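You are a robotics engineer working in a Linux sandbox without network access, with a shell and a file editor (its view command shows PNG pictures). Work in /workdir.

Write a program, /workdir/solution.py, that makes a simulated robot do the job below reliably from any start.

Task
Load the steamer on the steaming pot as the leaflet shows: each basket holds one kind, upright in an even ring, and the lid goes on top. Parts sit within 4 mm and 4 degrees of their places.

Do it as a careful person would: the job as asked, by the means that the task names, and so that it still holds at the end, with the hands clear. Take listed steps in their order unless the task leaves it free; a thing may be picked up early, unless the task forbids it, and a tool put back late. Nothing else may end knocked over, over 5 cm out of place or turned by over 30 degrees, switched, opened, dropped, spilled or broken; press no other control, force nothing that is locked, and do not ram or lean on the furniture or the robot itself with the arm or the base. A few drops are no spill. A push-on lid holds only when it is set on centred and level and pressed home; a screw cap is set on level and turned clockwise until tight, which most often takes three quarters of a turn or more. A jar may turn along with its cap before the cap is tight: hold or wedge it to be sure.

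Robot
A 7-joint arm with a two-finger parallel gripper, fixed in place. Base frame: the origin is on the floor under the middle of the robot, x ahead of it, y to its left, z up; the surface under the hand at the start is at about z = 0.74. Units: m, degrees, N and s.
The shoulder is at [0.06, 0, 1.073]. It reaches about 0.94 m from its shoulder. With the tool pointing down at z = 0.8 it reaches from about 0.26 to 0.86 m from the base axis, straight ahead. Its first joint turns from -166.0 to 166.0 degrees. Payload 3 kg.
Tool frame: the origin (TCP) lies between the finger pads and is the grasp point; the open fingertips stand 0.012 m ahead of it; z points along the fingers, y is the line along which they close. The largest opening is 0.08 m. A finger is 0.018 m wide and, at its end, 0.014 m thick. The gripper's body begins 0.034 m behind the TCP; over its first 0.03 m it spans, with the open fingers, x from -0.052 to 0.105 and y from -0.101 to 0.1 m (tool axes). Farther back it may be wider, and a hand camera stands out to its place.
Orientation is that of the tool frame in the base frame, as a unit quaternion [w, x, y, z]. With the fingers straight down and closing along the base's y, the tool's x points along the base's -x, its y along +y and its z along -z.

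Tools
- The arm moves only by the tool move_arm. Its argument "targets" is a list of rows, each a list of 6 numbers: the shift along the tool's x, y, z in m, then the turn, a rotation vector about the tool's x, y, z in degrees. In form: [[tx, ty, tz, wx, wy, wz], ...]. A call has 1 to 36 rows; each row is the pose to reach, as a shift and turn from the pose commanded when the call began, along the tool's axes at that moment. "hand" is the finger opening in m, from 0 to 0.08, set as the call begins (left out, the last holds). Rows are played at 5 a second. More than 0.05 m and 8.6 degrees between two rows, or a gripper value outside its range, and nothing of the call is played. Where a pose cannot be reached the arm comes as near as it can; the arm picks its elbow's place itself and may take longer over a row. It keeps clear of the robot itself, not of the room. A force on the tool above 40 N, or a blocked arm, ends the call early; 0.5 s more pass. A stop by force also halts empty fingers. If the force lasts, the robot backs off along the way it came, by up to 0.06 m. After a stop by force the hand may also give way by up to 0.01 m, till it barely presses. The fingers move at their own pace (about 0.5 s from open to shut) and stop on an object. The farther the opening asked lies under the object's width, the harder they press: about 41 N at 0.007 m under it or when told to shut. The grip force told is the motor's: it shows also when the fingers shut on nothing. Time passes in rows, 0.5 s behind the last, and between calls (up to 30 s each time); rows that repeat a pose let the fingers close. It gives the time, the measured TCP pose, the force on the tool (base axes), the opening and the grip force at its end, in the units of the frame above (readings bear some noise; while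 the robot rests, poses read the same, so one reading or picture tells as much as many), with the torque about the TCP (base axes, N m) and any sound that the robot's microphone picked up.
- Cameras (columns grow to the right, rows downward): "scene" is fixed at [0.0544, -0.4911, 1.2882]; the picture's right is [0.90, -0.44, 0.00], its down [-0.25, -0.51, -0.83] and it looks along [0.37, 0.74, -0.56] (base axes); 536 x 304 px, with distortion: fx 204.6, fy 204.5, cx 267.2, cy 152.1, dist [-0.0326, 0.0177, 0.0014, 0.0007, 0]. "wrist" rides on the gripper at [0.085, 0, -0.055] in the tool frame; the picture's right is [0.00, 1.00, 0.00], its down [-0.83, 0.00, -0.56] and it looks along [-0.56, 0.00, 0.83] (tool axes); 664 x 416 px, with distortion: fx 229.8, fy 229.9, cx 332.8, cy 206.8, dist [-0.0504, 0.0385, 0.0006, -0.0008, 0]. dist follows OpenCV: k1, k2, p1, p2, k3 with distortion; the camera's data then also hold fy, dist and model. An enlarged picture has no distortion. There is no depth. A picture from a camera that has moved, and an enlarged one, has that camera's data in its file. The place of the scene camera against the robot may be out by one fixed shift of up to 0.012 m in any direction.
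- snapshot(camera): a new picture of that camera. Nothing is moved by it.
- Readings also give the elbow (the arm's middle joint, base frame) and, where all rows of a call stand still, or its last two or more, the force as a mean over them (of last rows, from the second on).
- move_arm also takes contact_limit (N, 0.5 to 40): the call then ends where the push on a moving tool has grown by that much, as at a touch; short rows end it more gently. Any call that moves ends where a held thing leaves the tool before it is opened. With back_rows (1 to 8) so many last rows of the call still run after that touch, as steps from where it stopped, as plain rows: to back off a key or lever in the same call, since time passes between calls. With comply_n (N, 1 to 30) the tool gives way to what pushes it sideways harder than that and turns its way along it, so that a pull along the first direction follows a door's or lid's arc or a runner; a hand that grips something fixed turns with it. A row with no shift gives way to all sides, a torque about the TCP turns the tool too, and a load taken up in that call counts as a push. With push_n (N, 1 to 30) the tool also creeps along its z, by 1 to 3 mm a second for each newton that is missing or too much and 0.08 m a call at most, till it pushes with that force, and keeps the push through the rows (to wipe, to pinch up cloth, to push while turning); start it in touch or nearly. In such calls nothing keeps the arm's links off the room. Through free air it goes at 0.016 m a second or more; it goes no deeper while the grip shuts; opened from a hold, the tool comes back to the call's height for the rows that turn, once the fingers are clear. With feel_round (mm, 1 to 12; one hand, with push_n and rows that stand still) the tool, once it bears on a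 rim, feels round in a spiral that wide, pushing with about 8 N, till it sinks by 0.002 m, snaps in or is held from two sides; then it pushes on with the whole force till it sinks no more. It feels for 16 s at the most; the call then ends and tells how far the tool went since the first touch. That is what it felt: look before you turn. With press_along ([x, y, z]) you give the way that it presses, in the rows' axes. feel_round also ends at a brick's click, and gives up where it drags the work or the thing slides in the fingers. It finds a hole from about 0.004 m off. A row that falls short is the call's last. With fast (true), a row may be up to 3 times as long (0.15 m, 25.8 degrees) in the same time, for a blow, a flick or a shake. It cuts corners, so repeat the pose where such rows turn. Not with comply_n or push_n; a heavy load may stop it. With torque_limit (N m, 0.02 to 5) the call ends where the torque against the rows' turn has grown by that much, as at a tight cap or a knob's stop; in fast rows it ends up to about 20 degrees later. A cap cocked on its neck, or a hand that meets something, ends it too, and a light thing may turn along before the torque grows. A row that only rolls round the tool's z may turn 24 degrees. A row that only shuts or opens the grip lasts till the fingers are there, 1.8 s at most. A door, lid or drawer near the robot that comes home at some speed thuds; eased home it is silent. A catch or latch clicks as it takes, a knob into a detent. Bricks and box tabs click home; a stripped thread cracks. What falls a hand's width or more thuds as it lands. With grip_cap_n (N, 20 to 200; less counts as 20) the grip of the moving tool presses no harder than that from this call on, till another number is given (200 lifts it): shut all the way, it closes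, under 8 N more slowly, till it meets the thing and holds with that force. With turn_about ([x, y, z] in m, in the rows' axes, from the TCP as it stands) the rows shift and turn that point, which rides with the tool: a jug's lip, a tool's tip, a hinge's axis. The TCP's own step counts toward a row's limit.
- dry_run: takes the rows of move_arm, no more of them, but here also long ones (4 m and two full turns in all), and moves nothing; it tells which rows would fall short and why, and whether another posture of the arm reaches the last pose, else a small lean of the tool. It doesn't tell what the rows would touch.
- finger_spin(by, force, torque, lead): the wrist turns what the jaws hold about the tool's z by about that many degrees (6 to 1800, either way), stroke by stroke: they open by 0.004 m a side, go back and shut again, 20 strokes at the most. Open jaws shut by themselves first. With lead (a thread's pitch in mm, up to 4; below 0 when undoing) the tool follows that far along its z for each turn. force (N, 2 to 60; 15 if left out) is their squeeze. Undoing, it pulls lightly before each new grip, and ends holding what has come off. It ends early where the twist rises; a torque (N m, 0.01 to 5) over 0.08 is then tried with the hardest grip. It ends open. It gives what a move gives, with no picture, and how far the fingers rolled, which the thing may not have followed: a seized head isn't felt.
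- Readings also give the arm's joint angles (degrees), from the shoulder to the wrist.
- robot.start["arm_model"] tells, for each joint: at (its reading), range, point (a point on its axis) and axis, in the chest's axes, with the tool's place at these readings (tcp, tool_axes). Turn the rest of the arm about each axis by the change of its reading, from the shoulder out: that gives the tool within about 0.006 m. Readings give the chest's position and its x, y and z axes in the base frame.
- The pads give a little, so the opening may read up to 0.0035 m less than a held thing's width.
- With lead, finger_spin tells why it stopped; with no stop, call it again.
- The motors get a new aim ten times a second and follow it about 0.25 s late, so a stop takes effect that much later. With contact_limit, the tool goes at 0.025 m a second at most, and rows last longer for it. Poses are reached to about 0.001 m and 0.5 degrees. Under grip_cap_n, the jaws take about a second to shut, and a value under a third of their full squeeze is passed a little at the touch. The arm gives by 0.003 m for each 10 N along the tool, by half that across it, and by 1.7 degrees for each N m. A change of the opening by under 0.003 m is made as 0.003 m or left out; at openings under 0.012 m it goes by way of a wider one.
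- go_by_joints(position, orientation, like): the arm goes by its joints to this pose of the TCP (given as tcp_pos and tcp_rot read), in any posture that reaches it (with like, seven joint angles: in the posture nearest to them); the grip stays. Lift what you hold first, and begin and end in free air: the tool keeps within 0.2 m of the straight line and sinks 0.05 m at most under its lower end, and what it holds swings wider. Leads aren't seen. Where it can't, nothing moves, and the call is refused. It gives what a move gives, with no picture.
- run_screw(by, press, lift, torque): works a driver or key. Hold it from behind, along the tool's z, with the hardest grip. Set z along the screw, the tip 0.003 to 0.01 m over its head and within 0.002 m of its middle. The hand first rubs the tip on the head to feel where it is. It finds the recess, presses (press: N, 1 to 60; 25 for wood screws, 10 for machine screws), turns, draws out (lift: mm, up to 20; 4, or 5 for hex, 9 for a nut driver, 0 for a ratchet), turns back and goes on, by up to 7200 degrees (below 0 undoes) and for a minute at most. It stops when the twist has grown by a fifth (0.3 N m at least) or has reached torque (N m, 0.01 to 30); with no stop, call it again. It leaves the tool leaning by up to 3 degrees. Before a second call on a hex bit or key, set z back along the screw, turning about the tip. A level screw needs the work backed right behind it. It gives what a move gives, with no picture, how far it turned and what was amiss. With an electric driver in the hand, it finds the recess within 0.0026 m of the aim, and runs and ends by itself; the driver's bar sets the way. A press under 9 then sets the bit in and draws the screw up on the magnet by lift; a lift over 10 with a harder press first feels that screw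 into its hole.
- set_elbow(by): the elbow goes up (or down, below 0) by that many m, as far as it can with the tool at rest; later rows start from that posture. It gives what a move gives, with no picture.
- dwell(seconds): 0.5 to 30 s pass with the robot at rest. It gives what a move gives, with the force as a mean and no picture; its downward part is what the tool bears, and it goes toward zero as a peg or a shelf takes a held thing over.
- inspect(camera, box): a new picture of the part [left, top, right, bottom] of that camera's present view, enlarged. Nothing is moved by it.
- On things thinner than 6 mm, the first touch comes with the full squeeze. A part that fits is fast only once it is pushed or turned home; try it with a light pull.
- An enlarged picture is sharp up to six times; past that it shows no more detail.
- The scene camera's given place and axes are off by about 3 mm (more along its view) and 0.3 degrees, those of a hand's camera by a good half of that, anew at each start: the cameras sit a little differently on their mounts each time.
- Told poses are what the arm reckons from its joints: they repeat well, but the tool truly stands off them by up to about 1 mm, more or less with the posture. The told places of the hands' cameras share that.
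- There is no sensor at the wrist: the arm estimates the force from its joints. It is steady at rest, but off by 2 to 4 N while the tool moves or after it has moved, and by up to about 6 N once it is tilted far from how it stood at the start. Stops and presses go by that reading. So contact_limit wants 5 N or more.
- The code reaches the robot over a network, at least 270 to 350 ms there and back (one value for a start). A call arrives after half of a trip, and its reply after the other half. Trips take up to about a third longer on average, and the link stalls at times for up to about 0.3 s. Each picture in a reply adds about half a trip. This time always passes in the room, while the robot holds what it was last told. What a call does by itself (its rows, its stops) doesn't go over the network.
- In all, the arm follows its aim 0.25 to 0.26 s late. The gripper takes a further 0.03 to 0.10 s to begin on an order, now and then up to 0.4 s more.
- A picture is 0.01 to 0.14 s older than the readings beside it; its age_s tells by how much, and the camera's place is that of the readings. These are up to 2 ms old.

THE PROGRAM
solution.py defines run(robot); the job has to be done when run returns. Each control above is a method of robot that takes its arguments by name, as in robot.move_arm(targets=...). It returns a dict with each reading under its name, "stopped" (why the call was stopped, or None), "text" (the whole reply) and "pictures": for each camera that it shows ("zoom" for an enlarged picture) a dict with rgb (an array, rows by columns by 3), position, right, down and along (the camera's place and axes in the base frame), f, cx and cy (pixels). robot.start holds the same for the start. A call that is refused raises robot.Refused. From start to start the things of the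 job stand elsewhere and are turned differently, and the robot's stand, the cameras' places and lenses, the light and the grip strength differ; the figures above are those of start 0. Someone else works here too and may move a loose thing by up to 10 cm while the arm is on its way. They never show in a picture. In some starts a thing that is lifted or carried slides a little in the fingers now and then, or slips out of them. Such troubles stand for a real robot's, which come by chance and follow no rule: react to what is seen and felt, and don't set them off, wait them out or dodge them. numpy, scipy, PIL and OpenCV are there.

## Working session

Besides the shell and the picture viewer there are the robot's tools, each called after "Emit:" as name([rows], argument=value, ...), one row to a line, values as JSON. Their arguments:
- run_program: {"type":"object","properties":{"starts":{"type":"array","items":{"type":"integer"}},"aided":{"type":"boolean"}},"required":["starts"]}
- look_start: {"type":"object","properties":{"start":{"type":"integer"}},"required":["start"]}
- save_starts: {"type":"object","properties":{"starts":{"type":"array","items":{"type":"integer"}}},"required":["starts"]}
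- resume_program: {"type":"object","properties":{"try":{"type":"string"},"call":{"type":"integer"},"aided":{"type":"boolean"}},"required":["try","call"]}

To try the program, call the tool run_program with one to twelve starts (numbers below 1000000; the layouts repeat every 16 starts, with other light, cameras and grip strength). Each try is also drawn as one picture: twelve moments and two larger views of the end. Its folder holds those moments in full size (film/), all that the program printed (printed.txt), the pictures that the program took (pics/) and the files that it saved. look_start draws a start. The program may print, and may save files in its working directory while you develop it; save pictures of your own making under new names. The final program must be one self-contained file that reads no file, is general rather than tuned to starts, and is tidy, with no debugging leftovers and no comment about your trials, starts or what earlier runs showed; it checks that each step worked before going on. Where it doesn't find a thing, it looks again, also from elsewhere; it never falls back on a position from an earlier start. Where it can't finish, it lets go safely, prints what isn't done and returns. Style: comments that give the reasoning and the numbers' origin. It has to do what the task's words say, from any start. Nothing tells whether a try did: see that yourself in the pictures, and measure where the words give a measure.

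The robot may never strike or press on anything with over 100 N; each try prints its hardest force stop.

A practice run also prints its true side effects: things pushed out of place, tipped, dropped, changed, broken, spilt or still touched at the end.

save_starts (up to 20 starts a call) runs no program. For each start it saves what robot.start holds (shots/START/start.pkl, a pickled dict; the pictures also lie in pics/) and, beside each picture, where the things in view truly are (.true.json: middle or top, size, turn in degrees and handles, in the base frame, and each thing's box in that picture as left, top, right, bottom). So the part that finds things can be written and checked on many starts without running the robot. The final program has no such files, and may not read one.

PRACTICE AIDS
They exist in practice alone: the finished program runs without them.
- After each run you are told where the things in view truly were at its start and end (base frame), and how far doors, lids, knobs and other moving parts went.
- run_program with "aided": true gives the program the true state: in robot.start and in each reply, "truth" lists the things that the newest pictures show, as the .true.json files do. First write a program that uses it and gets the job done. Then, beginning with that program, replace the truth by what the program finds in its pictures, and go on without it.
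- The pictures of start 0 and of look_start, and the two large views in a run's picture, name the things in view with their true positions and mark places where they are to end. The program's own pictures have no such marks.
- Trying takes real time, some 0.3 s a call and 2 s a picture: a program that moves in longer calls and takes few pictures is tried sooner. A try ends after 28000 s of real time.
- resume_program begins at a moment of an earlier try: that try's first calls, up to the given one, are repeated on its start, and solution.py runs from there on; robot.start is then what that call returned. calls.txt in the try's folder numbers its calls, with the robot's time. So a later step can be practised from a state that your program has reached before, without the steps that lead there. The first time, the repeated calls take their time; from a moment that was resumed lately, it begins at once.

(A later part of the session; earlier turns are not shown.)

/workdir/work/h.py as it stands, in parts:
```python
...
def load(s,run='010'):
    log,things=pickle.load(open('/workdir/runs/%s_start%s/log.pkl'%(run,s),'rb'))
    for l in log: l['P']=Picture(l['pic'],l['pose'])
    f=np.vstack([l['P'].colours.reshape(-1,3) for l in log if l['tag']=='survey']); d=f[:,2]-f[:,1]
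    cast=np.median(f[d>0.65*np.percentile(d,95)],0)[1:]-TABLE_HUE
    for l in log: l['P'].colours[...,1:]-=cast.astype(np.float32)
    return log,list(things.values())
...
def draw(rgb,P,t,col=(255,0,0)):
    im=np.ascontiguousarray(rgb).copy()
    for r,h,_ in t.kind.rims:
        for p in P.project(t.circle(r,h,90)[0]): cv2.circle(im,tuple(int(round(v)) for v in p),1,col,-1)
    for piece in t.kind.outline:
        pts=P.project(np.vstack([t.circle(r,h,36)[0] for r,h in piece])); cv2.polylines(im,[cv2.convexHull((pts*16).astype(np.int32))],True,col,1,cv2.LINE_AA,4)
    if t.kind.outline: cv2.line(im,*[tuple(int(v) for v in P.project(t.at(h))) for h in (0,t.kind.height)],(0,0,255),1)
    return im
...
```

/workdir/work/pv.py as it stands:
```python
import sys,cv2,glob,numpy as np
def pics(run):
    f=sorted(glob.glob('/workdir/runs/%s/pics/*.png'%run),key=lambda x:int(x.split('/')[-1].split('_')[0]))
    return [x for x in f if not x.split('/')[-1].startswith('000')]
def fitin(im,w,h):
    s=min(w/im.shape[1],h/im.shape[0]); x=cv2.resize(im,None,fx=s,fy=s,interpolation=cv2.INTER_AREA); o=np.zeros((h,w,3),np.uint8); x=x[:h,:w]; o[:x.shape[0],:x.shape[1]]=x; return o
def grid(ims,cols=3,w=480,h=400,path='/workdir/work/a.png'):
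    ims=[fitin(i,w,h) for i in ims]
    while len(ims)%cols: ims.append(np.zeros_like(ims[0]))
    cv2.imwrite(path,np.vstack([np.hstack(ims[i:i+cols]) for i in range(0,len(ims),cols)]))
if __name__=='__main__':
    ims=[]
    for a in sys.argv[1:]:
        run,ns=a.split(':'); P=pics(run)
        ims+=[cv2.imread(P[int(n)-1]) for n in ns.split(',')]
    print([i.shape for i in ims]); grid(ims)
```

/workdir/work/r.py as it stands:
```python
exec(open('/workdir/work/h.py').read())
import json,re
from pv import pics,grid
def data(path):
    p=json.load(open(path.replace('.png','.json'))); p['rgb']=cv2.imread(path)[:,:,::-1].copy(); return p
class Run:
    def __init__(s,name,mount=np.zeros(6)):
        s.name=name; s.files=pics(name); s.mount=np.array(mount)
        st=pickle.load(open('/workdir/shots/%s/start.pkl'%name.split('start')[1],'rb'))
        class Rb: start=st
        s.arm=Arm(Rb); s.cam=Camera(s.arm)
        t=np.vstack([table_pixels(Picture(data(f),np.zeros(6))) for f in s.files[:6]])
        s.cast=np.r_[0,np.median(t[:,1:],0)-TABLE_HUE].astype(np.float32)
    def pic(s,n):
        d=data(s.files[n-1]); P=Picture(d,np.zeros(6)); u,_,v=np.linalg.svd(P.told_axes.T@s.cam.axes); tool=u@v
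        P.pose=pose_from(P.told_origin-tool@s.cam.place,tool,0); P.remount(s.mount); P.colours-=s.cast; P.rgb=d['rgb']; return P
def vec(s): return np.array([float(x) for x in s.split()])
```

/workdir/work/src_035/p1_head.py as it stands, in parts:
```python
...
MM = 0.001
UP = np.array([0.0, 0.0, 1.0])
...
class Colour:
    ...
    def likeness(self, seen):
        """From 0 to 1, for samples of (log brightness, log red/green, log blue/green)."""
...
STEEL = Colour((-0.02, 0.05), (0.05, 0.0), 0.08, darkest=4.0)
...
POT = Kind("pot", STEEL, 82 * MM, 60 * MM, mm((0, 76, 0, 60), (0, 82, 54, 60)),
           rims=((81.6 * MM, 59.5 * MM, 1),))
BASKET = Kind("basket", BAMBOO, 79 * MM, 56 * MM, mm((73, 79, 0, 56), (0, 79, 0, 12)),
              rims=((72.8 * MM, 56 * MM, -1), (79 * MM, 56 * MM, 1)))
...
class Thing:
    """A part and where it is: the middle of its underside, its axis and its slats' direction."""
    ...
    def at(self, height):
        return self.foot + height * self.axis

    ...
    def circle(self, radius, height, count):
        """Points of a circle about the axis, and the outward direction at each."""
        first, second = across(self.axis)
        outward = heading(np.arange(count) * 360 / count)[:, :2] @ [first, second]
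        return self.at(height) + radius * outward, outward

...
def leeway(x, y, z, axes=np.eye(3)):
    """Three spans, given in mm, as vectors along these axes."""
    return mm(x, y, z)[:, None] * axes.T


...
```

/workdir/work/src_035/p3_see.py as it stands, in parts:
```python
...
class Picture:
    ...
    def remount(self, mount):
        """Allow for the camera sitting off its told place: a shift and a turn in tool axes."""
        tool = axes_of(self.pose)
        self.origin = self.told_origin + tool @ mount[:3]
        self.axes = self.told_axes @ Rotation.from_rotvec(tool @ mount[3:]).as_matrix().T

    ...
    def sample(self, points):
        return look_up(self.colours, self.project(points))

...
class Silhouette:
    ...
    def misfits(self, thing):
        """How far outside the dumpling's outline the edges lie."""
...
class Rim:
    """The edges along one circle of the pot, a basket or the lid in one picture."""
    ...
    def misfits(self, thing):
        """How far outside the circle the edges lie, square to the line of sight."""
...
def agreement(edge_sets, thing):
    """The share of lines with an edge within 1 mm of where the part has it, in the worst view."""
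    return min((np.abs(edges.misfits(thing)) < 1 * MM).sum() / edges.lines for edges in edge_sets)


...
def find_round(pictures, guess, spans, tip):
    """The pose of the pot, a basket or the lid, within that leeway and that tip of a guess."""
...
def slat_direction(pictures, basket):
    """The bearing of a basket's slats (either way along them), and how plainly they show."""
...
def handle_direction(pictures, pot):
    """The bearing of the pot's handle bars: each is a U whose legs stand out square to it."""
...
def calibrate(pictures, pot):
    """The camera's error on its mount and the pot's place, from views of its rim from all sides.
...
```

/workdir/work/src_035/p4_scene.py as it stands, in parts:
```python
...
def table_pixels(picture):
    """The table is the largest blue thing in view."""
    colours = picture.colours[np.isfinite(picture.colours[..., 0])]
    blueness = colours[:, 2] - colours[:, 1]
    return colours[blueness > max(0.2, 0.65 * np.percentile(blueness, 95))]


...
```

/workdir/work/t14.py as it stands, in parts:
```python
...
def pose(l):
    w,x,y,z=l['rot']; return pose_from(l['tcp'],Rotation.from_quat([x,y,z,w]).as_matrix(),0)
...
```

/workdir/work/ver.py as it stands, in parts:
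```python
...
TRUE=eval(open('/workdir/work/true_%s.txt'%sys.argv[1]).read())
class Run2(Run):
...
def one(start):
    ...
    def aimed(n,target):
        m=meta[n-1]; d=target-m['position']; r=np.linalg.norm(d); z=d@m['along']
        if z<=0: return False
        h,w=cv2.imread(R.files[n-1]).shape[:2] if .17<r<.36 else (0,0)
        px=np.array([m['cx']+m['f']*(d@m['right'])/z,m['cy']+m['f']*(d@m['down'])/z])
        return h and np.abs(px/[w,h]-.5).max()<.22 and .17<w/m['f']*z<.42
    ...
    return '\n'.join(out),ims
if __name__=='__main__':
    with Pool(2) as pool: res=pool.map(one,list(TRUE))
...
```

View /workdir/work/rings_036.png

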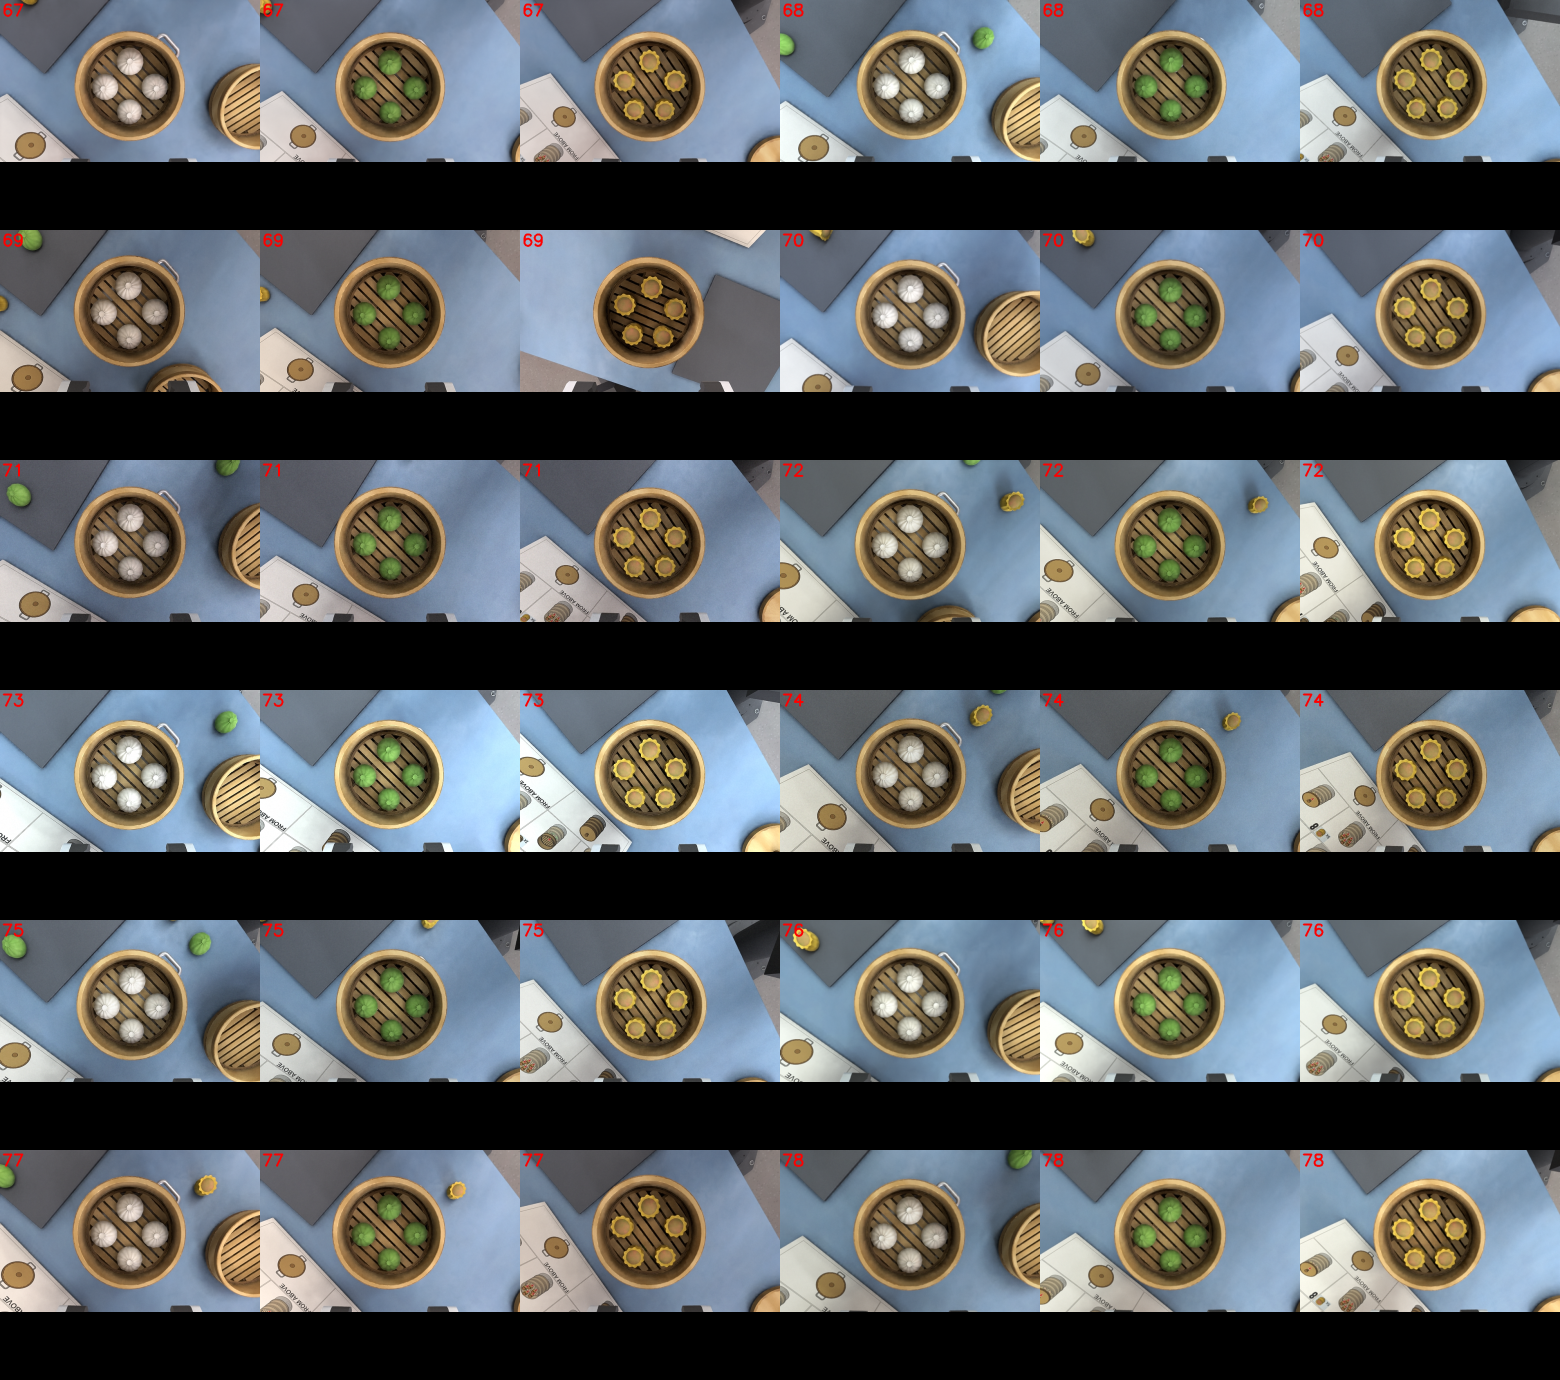

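```bash
cd /workdir/work && cat > t32.py <<'EOF'
import sys; sys.argv=['x','036']
exec(open('/workdir/work/ver.py').read().split("if __name__")[0])
R=Run2('036_start69'); R.mount=np.array([-3.,.3,-.6,-3.1,-1.6,-2.6])*1e-3
meta=[json.load(open(f.replace('.png','.json'))) for f in R.files]
print(''.join('S' if 'dist' in m else 'z' for m in meta))
def aimed(n,target):
    m=meta[n-1]; d=target-m['position']; r=np.linalg.norm(d); z=d@m['along']
    if z<=0 or 'dist' in m: return False
    h,w=cv2.imread(R.files[n-1]).shape[:2] if .17<r<.36 else (0,0)
    px=np.array([m['cx']+m['f']*(d@m['right'])/z,m['cy']+m['f']*(d@m['down'])/z])
    return h and np.abs(px/[w,h]-.5).max()<.22 and .17<w/m['f']*z<.5
pot=Thing(POT,np.array([.351,.384,.74]),UP,-48)
for k in range(1,len(meta)-6):
    if 'dist' in meta[k-1] and all(aimed(n,pot.at(.06)) for n in range(k+1,k+7)):
        P=[R.pic(n) for n in range(k+1,k+7)]
        m,f,a=calibrate(P,pot); print('calib at',k+1,m*1e3,f.foot*1e3,'%.2f'%a,'handles %.1f'%handle_direction(P,f))
for n in range(150,len(meta)):
    for L in range(3):
        b0=Thing(BASKET,np.array([.351,.384,.792+.048*L]),UP,-48)
        if aimed(n,b0.at(.056)) and aimed(n+1,b0.at(.056)):
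            P=[R.pic(n),R.pic(n+1)]; b,a=find_round(P,b0,leeway(6,6,3),1)
            if a>.6 and abs(b.foot[2]-b0.foot[2])<.004: print(n,os.path.basename(R.files[n-1]),'L',L+1,b.foot*1e3,'%.2f'%a,'slats %.1f'%slat_direction(P,b)[0])
EOF
python3 t32.py; cat ../runs/036_start69/printed.txt
```

```text
SSSSSSSSSSSSSSzzzzzzSSSSSSSSSSSSSSzzzzzzzzSSSSSSSSSSSSSzzzzzzzzzzzzzzzzzzzzzzzzzzzzzzzSSSSSSSSSSSSSSzzzzzzSSSSSSSSSSSSSSzzzzzzzzzzzzzzzzzzzzzzzzzzzzzzzzzzzzzzzzzzzzzzzzzzzzzzzzzzzzzzzzzzzzzzzzzzzzzzzzzzzzzzzzzzzzzzzzzzzzzzzzzzzzzzzzzzzzzzzzzzzzzzzzzzzzzzzzzzzzzzzzzzzzzzzzSSSSSSSSSSSSSSzzzzzzzzzzzzzzzzzzzzzzzzzzzzzzzzzzzzzzzzzzzzzzzzzzSSSSSSSSSSSSSSzzzzzzzzzzzzzzzzzzzzzzzz
calib at 15 [-3.1  0.4 -0.4 -2.6 -1.1 -2.2] [351.3 383.8 739.2] 0.50 handles -47.8
calib at 35 [-3.   0.3 -0.6 -3.1 -1.6 -2.6] [351.3 383.8 739.5] 0.62 handles -47.9
calib at 56 [-3.1  0.2 -0.3 -3.8 -0.9 -3. ] [351.3 383.8 739. ] 0.64 handles -48.0
calib at 101 [-3.   0.5 -0.4 -2.2 -1.  -1.6] [351.3 383.8 739.2] 0.45 handles -47.8
calib at 121 [-3.   0.5 -0.7 -2.8 -1.6 -2.1] [351.2 383.8 739.5] 0.62 handles -47.9
151 576_zoom.png L 1 [350.5 383.5 791.3] 0.98 slats -47.5
152 578_zoom.png L 1 [350.7 383.2 791.6] 0.93 slats -47.4
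153 580_zoom.png L 1 [351.7 383.4 791.8] 0.97 slats -47.6
161 621_zoom.png L 1 [350.6 383.9 791.4] 0.94 slats -47.8
169 663_zoom.png L 1 [351.6 383.2 791.8] 0.98 slats -47.5
177 699_zoom.png L 1 [350.9 382.7 791.4] 0.95 slats -47.8
188 738_zoom.png L 1 [350.8 383.6 791.6] 0.98 slats -47.8
196 797_zoom.png L 1 [352.1 383.4 792. ] 0.98 slats -47.4
212 885_zoom.png L 2 [351.  383.2 839.6] 0.95 slats -47.8
213 887_zoom.png L 2 [350.9 383.  839.8] 0.92 slats -47.7
214 889_zoom.png L 2 [351.6 382.5 840. ] 0.98 slats -47.8
222 925_zoom.png L 2 [350.8 383.2 839.7] 0.98 slats -48.0
230 972_zoom.png L 2 [351.7 383.  839.6] 0.98 slats -47.8
238 1018_zoom.png L 2 [351.1 383.2 839.3] 0.94 slats -48.1
246 1059_zoom.png L 2 [351.9 383.1 840.1] 0.97 slats -47.8
258 1096_zoom.png L 3 [353.4 382.3 887.3] 0.92 slats -47.7
264 1120_zoom.png L 3 [352.4 383.6 888. ] 0.97 slats -47.1
265 1122_zoom.png L 3 [352.1 383.3 887.8] 0.93 slats -47.1
266 1124_zoom.png L 3 [352.1 382.8 887.6] 0.96 slats -47.1
287 1190_zoom.png L 3 [351.7 383.6 887. ] 0.94 slats -47.1
299 1267_zoom.png L 3 [351.9 382.9 887.4] 0.97 slats -47.3
307 1304_zoom.png L 3 [352.7 383.1 887.7] 0.98 slats -47.2
315 1335_zoom.png L 3 [352.2 383.7 887.7] 0.91 slats -47.1
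323 1369_zoom.png L 3 [352.3 383.7 887.6] 0.97 slats -47.3
331 1411_zoom.png L 3 [352.6 383.7 887.8] 0.95 slats -46.9
351 1456_zoom.png L 3 [351.9 383.6 886.9] 0.99 slats -47.2
At basket 1: the pot's rim does not show clearly; looking again.
At basket 1: the white bun is not where it was; looking again.
At basket 1: the basket slipped out of the fingers; looking again.
At basket 1: the pot's rim does not show clearly; looking again.
At the ring of 5 yellow dumplings: the yellow dumpling slipped out of the fingers; looking again.
At the ring of 5 yellow dumplings: the yellow dumpling is not where it was; looking again.
The steamer is loaded.
```

```bash
cd /workdir && python3 work/pv.py 036_start69:15,16,17,18,19,20,253,254,255,258,260,261,262,263,264 && sed -n 1062,1126p runs/036_start69/calls.txt | awk '{printf "%s %s %s | ", $1,$2,$4} END{print ""}'
```

```text
[(415, 664, 3), (415, 664, 3), (415, 664, 3), (415, 664, 3), (415, 664, 3), (415, 664, 3), (415, 664, 3), (415, 664, 3), (415, 664, 3), (415, 664, 3), (415, 664, 3), (415, 664, 3), (415, 664, 3), (415, 664, 3), (415, 664, 3)]
1062 1823.2 set_elbow | 1063 1823.5 inspect | 1064 1827.2 move_arm | 1065 1828.4 set_elbow | 1066 1828.7 inspect | 1067 1831.0 move_arm | 1068 1834.0 move_arm | 1069 1834.3 inspect | 1070 1837.9 move_arm | 1071 1838.2 inspect | 1072 1839.7 move_arm | 1073 1840.7 move_arm | 1074 1842.0 dwell | 1075 1843.3 dwell | 1076 1844.7 dwell | 1077 1846.0 dwell | 1078 1847.5 move_arm | 1079 1849.3 move_arm | 1080 1850.7 dwell | 1081 1852.0 dwell | 1082 1853.4 dwell | 1083 1854.7 dwell | 1084 1856.6 move_arm | 1085 1858.4 move_arm | 1086 1863.8 move_arm | 1087 1865.6 move_arm | 1088 1866.0 inspect | 1089 1867.2 move_arm | 1090 1868.4 move_arm | 1091 1871.2 move_arm | 1092 1872.4 move_arm | 1093 1875.4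 go_by_joints | 1094 1875.8 snapshot | 1095 1878.7 go_by_joints | 1096 1879.0 snapshot | 1097 1881.2 go_by_joints | 1098 1881.5 snapshot | 1099 1883.5 go_by_joints | 1100 1883.9 snapshot | 1101 1886.7 go_by_joints | 1102 1887.1 snapshot | 1103 1889.2 go_by_joints | 1104 1889.5 snapshot | 1105 1891.6 go_by_joints | 1106 1891.9 snapshot | 1107 1898.2 go_by_joints | 1108 1898.5 snapshot | 1109 1901.4 go_by_joints | 1110 1901.7 snapshot | 1111 1903.7 go_by_joints | 1112 1904.1 snapshot | 1113 1907.0 go_by_joints | 1114 1907.3 snapshot | 1115 1909.6 go_by_joints | 1116 1909.9 snapshot | 1117 1912.0 go_by_joints | 1118 1912.3 snapshot | 1119 1914.9 go_by_joints | 1120 1915.3 snapshot | 1121 1917.7 move_arm | 1122 1931.7 move_arm | 1123 1932.0 inspect | 1124 1937.5 move_arm | 1125 1937.8 inspect | 1126 1941.9 move_arm | 
```

View /workdir/work/a.png

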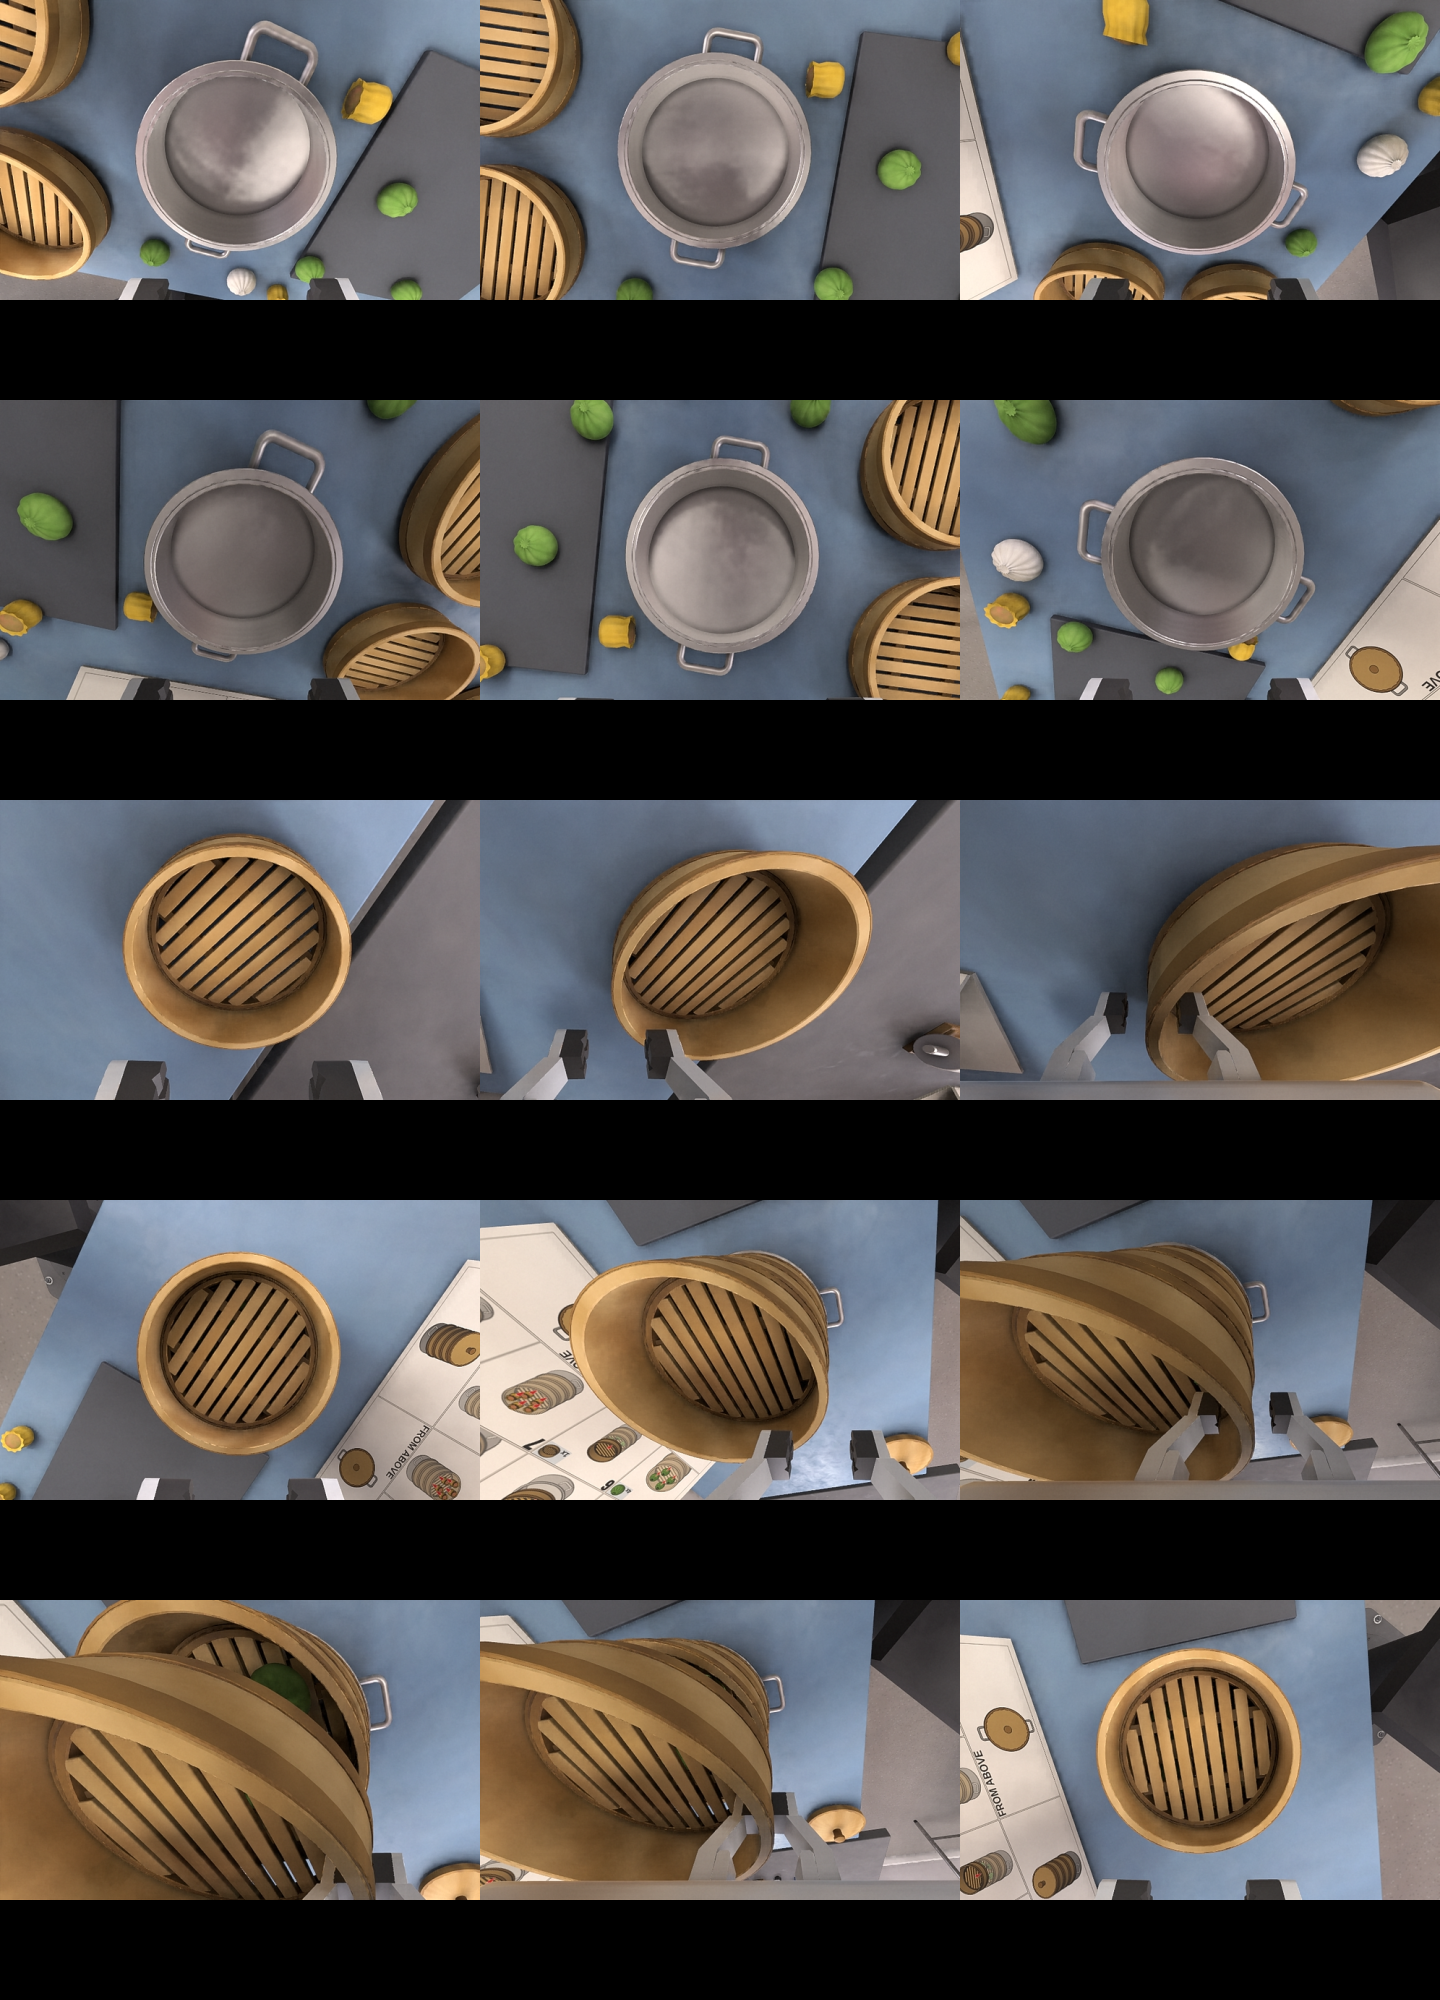

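```bash
cd /workdir && for d in runs/035_* runs/031_* runs/030_*; do [ -f $d/dev.txt ] || continue; echo "$d: $(grep -h 'let go.*\(basket\|lid\)\|STACKED' $d/dev.txt | awk '/let go/{printf "x"} /STACKED/{sub(/.*STACKED/,""); printf "%s | ", $0}' | tr -s ' ')"; done; grep -h -A2 'let go.*\(basket\|lid\)' runs/035_start66/dev.txt runs/035_start61/dev.txt | grep -v '^--' | cut -c1-200
```

```text
runs/035_start10: x [-0.3 0.3 51.3] turn 0.2 | x [ 0.2 0.4 99.2] turn 0.5 | x [ 0.8 -0.4 147.1] turn -0.3 | x [ 1.2 -0.3 193.8] turn 0.0 | 
runs/035_start51: x [ 0.6 0.7 51.7] turn 0.2 | xxx [ 0.8 0. 99.6] turn -0.4 | x [ 0.7 0.7 147.7] turn 0.0 | x [ 0.7 -0.3 194.4] turn 0.0 | 
runs/035_start53: x [-0.2 1.1 52.2] turn 0.3 | xx [-0.3 -0.1 99.5] turn 0.2 | xx [ -0.2 0.4 147.5] turn -0.3 | x [ -0. 0.3 194.8] turn 0.0 | 
runs/035_start57: x [ 0.3 0.2 51.6] turn 0.3 | x [ 0.1 -0.5 99.5] turn -0.0 | xx [ -0.4 0.3 147.3] turn -1.1 | x [ -0.4 -0.6 194. ] turn 0.0 | 
runs/035_start59: x [-0.5 -0.9 51.7] turn -0.6 | x [ -0.2 -0.7 100. ] turn 0.1 | x [ 0.9 -0.1 147.9] turn 0.0 | x [ 0.4 1.1 194.6] turn 0.0 | 
runs/035_start60: x [-0. 0.3 51.5] turn -0.9 | xx [-0. 0.2 99.6] turn -0.3 | x [ -0.3 -0.5 147.5] turn 0.8 | xx [ -0.4 -0.2 194.1] turn 0.0 | 
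runs/035_start61: x [-0.1 0.9 51.7] turn -0.6 | x [-0.6 0.6 99.9] turn 0.3 | xxx [ 0.4 0.8 147.7] turn 0.2 | xxx [ 0.8 0.4 194.2] turn 0.0 | 
runs/035_start62: x [ 0.1 0.5 51.5] turn -0.8 | x [ 0.1 0.5 99.5] turn 0.1 | x [ 0.5 0.7 147.9] turn -0.4 | x [ 0.6 -0.2 194. ] turn 0.0 | 
runs/035_start63: x [-0.1 1.1 51.9] turn 0.3 | x [ 0.2 0.9 99.7] turn 0.8 | x [ -0.6 -0.2 147.5] turn 0.4 | xx [ -0.6 -0. 194.6] turn 0.0 | 
runs/035_start64: xx [-0. 0.4 51.7] turn -0.2 | xx [-0.6 0.6 99.7] turn -1.0 | x [ -0.9 0.5 147.8] turn 0.1 | x [ -0.6 0.1 194.2] turn 0.0 | 
runs/035_start65: xx [-0.8 -0.8 52.4] turn 0.9 | x [-0.8 0.8 99.9] turn 0.2 | x [ -1.2 0.9 147.8] turn 0.2 | x [ -0.2 0.6 194.8] turn 0.0 | 
runs/035_start66: x [ 0.4 -0.9 51.7] turn 0.6 | x [ 0.3 -0.3 99.7] turn -0.6 | xx [ -0.4 0.2 147.6] turn 0.3 | xx [ -0.8 0.1 194.7] turn 0.0 | 
 304.2 c176 p57  let go [376.  517.8 832.1 156.   -0.1   0.7] basket [344.8 448.4 790.7] tilt 0.3 turn -43.2  | err [-1.2  0.5 -1.3] true tilt 0 yaw -43.0
 311.9 c180 p59 measure basket [345.3 447.9 790.2] tilt 0.0 turn -43.2 ag 0.97  | err [-0.7 -0.1 -1.8] true tilt 0 yaw -43.0
 311.9 c180 p59 STACKED [ 0.4 -0.9 51.7] turn 0.6
 605.2 c357 p99  let go [364.4 375.2 879.5  16.2  -1.1   0.7] basket [344.  447.9 838.1] tilt 0.2 turn -43.0  | err [-1.9 -1.  -1.9] true tilt 0 yaw -44.0
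 612.7 c361 p101 measure basket [345.2 448.4 838.2] tilt 0.0 turn -43.0 ag 0.94  | err [-0.8 -0.6 -1.8] true tilt 0 yaw -44.0
 612.7 c361 p101 STACKED [ 0.3 -0.3 99.7] turn -0.6
 883.7 c521 p146  let go [276.7 480.4 927.6  65.6  -1.   -0.5] basket [345.1 448.8 887.3] tilt 0.5 turn -43.1  | err [-2.1 -1.  -0.7] true tilt 0 yaw -42.0
 891.2 c525 p148 measure basket [346.1 449.6 886.3] tilt 0.0 turn -43.1 ag 0.98  | err [-0.9 -0.4 -1.7] true tilt 0 yaw -42.0
 895.3 c528 p149  confirm basket ag 0.98
 914.7 c542 p152  let go [367.9 377.3 927.9 199.8  -0.4  -0.4] basket [344.8 448.8 886. ] tilt 0.4 turn -43.0  | err [-0.4 -0.1 -2. ] true tilt 0 yaw -43.0
 922.3 c546 p154 measure basket [344.5 448.9 886.1] tilt 0.0 turn -43.0 ag 0.93  | err [-0.5 -0.1 -1.9] true tilt 0 yaw -43.0
 922.3 c546 p154 STACKED [ -0.4   0.2 147.6] turn 0.3
1268.0 c748 p206  let go [345.  448.6 983.5 150.2  -0.3  -0.2] lid [344.7 448.7 933.8] tilt 0.5 turn 0.1 
1277.5 c754 p208 measure lid [345.8 447.8 933.2] tilt 0.0 turn 0.1 ag 0.88 
1281.7 c758 p209  confirm lid ag 0.93
1301.7 c773 p212  let go [344.2 449.1 983.   10.1  -0.5  -0.4] lid [344.6 449.  934.3] tilt 0.0 turn 0.1 
1309.0 c777 p214 measure lid [344.  448.9 933.2] tilt 0.0 turn 0.1 ag 0.99 
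1309.0 c777 p214 STACKED [ -0.8   0.1 194.7] turn 0.0
 236.4 c134 p34  let go [292.8 506.1 833.2 235.1  -1.1   0.2] basket [356.9 466.6 791.6] tilt 0.6 turn -45.5  | err [-0.2  1.3 -0.4] true tilt 0 yaw -46.0
 246.6 c140 p36 measure basket [356.2 466.4 791.4] tilt 0.0 turn -45.5 ag 0.98  | err [-0.8  1.4 -0.6] true tilt 0 yaw -46.0
 246.6 c140 p36 STACKED [-0.1  0.9 51.7] turn -0.6
 588.7 c339 p81  let go [345.4 540.  880.2   8.   -0.6  -0.6] basket [355.5 466.  839.8] tilt 0.2 turn -45.8  | err [-0.5  1.1 -0.2] true tilt 0 yaw -45.0
 596.6 c343 p83 measure basket [355.7 466.1 839.6] tilt 0.0 turn -45.8 ag 0.97  | err [-0.3  1.1 -0.4] true tilt 0 yaw -45.0
 596.6 c343 p83 STACKED [-0.6  0.6 99.9] turn 0.3
 888.8 c509 p125  let go [287.8 434.2 929.2 113.9  -0.4  -0.8] basket [356.9 464.7 887.7] tilt 0.1 turn -45.5  | err [-0.1 -0.3 -0.3] true tilt 0 yaw -45.0
 896.6 c513 p127 measure basket [357.4 466.3 887.5] tilt 0.0 turn -45.5 ag 0.98  | err [ 0.4  1.3 -0.5] true tilt 0 yaw -45.0
 900.8 c516 p128  confirm basket ag 0.92
 921.6 c530 p131  let go [329.8 394.6 929.7 -18.1  -0.4  -0. ] basket [355.9 465.4 887.7] tilt 0.2 turn -45.6  | err [ 0.9 -0.7 -0.3] true tilt 0 yaw -45.0
 929.6 c534 p133 measure basket [354.8 466.4 887.5] tilt 0.0 turn -45.6 ag 0.97  | err [-0.2  0.4 -0.5] true tilt 0 yaw -45.0
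 934.0 c537 p134  confirm basket ag 0.96
 954.7 c551 p137  let go [422.5 502.3 929.5 120.7  -0.6   0.5] basket [356.2 466.  887.5] tilt 0.1 turn -45.3  | err [-0.8  1.  -0.5] true tilt 0 yaw -45.0
 962.5 c555 p139 measure basket [356.7 466.2 887.3] tilt 0.0 turn -45.3 ag 0.99  | err [-0.3  1.2 -0.7] true tilt 0 yaw -45.0
 962.5 c555 p139 STACKED [  0.4   0.8 147.7] turn 0.2
1442.7 c825 p209  let go [356.4 465.  984.6 100.   -0.5  -0. ] lid [356.9 465.9 936.1] tilt 0.3 turn -0.3 
1450.0 c829 p211 measure lid [357.6 466.  934. ] tilt 0.0 turn -0.3 ag 0.85 
1453.3 c832 p212  confirm lid ag 0.97
1473.8 c846 p215  let go [356.8 466.5 983.9 239.7   0.4  -0.2] lid [356.5 466.5 935.6] tilt 0.2 turn -0.4 
1481.1 c850 p217 measure lid [356.3 467.  933.8] tilt 0.0 turn -0.4 ag 0.85 
1484.4 c853 p218  confirm lid ag 0.97
1504.8 c867 p221  let go [356.4 463.7 983.7  99.8  -0.1  -0.1] lid [356.3 465.5 935.5] tilt 0.3 turn -0.0 
1512.3 c871 p223 measure lid [357.1 465.9 933.9] tilt 0.0 turn -0.0 ag 0.91 
1512.3 c871 p223 STACKED [  0.8   0.4 194.2] turn 0.0
```

```bash
cd /workdir/work && cat > t33.py <<'EOF'
import sys; sys.argv=['x','036']
exec(open('/workdir/work/ver.py').read().split("if __name__")[0])
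np.set_printoptions(precision=2,suppress=True,linewidth=200)
def one(start):
    x,y,turn,bs=TRUE[start]; R=Run2('036_start%d'%start); pot=Thing(POT,np.array([x,y,.74]),UP,turn)
    meta=[json.load(open(f.replace('.png','.json'))) for f in R.files]
    k=[i+1 for i,m in enumerate(meta) if 'dist' not in m][0]
    P=[R.pic(n) for n in range(k,k+6)]
    m,f,a=calibrate(P,pot)
    ag=[agreement([Rim(p,f,POT.rims[0],3*MM)],f) for p in P]
    C=np.vstack([p.sample(f.circle(.080,.0595,60)[0]) for p in P]); T=[np.median(table_pixels(p),0) for p in P]
    return '%d cast %s a %.2f %s rim lo %s med %s hi %s like %.2f table %s'%(start,R.cast[1:],a,np.array(ag),*np.nanpercentile(C,[10,50,90],axis=0),STEEL.likeness(C).mean(),np.median(T,0))
with Pool(2) as pool:
    for r in pool.map(one,list(TRUE)): print(r)
EOF
python3 t33.py
```

```text
67 cast [0.03 0.  ] a 0.97 [0.99 0.99 0.99 0.97 1.   0.97] rim lo [ 5.   -0.01 -0.  ] med [5.17 0.01 0.01] hi [5.44 0.05 0.02] like 1.00 table [ 4.87 -0.17  0.17]
68 cast [-0.04  0.01] a 0.98 [0.98 0.98 0.98 0.99 0.98 0.99] rim lo [ 4.98 -0.    0.01] med [5.17 0.01 0.02] hi [5.45 0.03 0.03] like 1.00 table [ 4.91 -0.17  0.17]
69 cast [ 0.06 -0.04] a 0.50 [0.98 0.99 1.   0.99 0.52 0.96] rim lo [ 4.87 -0.01  0.  ] med [5.09 0.   0.02] hi [5.35 0.03 0.05] like 0.99 table [ 4.79 -0.18  0.18]
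70 cast [-0.03  0.03] a 0.98 [1.   0.98 0.98 0.99 0.98 0.99] rim lo [ 4.95 -0.   -0.  ] med [5.2  0.02 0.02] hi [5.49 0.05 0.03] like 0.99 table [ 4.8  -0.17  0.17]
71 cast [0.03 0.01] a 0.98 [1.   0.99 0.99 1.   1.   0.98] rim lo [ 5.   -0.02  0.  ] med [5.2  0.   0.02] hi [5.52 0.04 0.04] like 0.99 table [ 4.78 -0.17  0.17]
72 cast [-0.   -0.04] a 0.98 [0.99 0.98 0.98 0.99 0.97 1.  ] rim lo [ 4.91 -0.01  0.01] med [5.11 0.   0.03] hi [5.49 0.01 0.07] like 1.00 table [ 4.77 -0.17  0.17]
73 cast [-0.05  0.01] a 0.98 [1.   0.99 1.   0.99 1.   0.98] rim lo [ 5.17 -0.   -0.01] med [5.39 0.02 0.01] hi [5.57 0.05 0.04] like 0.99 table [ 5.03 -0.17  0.17]
74 cast [ 0.   -0.04] a 0.99 [0.99 0.99 1.   0.99 0.99 1.  ] rim lo [ 4.97 -0.02  0.01] med [5.18 0.   0.03] hi [5.44 0.02 0.06] like 0.99 table [ 4.85 -0.18  0.18]
75 cast [-0.02 -0.01] a 0.98 [0.99 0.98 0.99 0.99 1.   0.99] rim lo [ 5.07 -0.01  0.01] med [5.28 0.01 0.02] hi [5.56 0.04 0.04] like 0.99 table [ 4.89 -0.17  0.17]
76 cast [-0.03 -0.02] a 0.93 [0.99 0.97 0.99 0.99 0.98 0.93] rim lo [ 5.05 -0.    0.01] med [5.31 0.02 0.02] hi [5.57 0.05 0.04] like 0.99 table [ 4.96 -0.17  0.17]
77 cast [ 0.05 -0.03] a 0.98 [0.99 0.98 0.98 0.99 1.   1.  ] rim lo [ 4.98 -0.02  0.01] med [5.18 0.   0.02] hi [5.42 0.01 0.05] like 0.99 table [ 4.87 -0.18  0.18]
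78 cast [ 0.   -0.04] a 0.97 [0.99 0.97 1.   1.   0.98 0.97] rim lo [ 4.98 -0.02  0.01] med [5.24 0.01 0.02] hi [5.52 0.07 0.04] like 0.99 table [ 4.93 -0.17  0.17]
```

```bash
cd /workdir/work && cat > t34.py <<'EOF'
import sys; sys.argv=['x','036']
exec(open('/workdir/work/ver.py').read().split("if __name__")[0])
np.set_printoptions(precision=1,suppress=True,linewidth=200)
R=Run2('036_start69'); pot=Thing(POT,np.array([.351,.384,.74]),UP,-48)
P=[R.pic(n) for n in range(15,21)]
m,f,a=calibrate(P,pot); print(m*1e3,f.foot*1e3)
for p in P:
    g,ag=find_round([p],f,leeway(5,5,5),0.2); e=Rim(p,f,POT.rims[0],3*MM)
    print(np.r_[p.pose[:3]*1e3,p.pose[3:]],(g.foot-f.foot)*1e3,'%.2f'%ag,(e.misfits(f)*1e3)[::8])
P2=[p for i,p in enumerate(P) if i!=4]; m,f,a=calibrate(P2,pot); print(m*1e3,f.foot*1e3,a)
for p in P:
    p.remount(m); g,ag=find_round([p],f,leeway(5,5,5),0.2); print((g.foot-f.foot)*1e3,'%.2f'%ag)
print([json.load(open(R.files[n].replace('.png','.json')))['age_s'] for n in range(14,20)])
im=draw(P[4].rgb,P[4],f); cv2.imwrite('a.png',cv2.resize(im[:,:,::-1],None,fx=2,fy=2))
EOF
python3 t34.py
```

```text
[-3.1  0.4 -0.4 -2.6 -1.1 -2.2] [351.3 383.8 739.2]
[ 354.5  384.8  925.2 -117.3   -0.     0.2] [0.2 0.  0. ] 0.99 [ 0.1  0.1 -0.1 -0.4 -0.1 -0.1  0.4  0.1  0.1  0.1 -0.1 -0.1  0.4  0.1  0.1]
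[ 323.   343.7 1014.9 -127.4   25.     0. ] [ 0.  -0.1 -0.1] 0.99 [-0.1  0.1 -0.1 -0.4 -0.1  0.1  0.1  0.4  0.1  0.1 -0.1 -0.1 -0.1  0.1  0.1]
[355.8 377.7 925.  152.2   0.2   0.1] [-0.3  0.1 -0.3] 1.00 [-0.1 -0.1  0.1  0.1  0.1  0.1 -0.1  0.1 -0.4 -0.6 -0.4 -0.4 -0.1  0.1 -0.1]
[350.3 376.5 925.2  62.4   0.    0.3] [-0.1  0.1  0.1] 0.99 [ 0.1  0.1  0.4  0.1 -0.1 -0.1  0.4 -0.1 -0.4 -0.4 -0.1  0.1  0.1  0.1  0.1]
[ 391.3  431.5 1009.7   52.4   29.9    0.1] [ 1.  -1.   0.3] 1.00 [-0.9 -1.4 -1.1 -1.4 -0.9 -0.1  0.6  0.9  1.4  1.4  1.4  0.9  0.9  0.4 -0.4]
[348.9 382.2 924.6 -27.4   0.    0.3] [-0.3  0.3  0.1] 0.98 [ 0.1  0.6  0.6  0.4  0.4  0.1 -0.1 -0.4 -0.1 -0.1 -0.1 -0.9 -0.1  0.1  0.1]
[-3.1  0.9 -0.3 -0.9 -0.9 -0.4] [351.1 383.9 739. ] 0.9833333333333333
[ 0.2 -0.1  0.1] 0.98
[-0.  0. -0.] 0.99
[-0.1  0.1 -0.3] 1.00
[ 0.1 -0.   0.1] 0.99
[ 1.3 -1.4  0.4] 1.00
[-0.3  0.1  0.1] 0.98
[0.034, 0.032, 0.018, 0.016, 0.024, 0.02]
```

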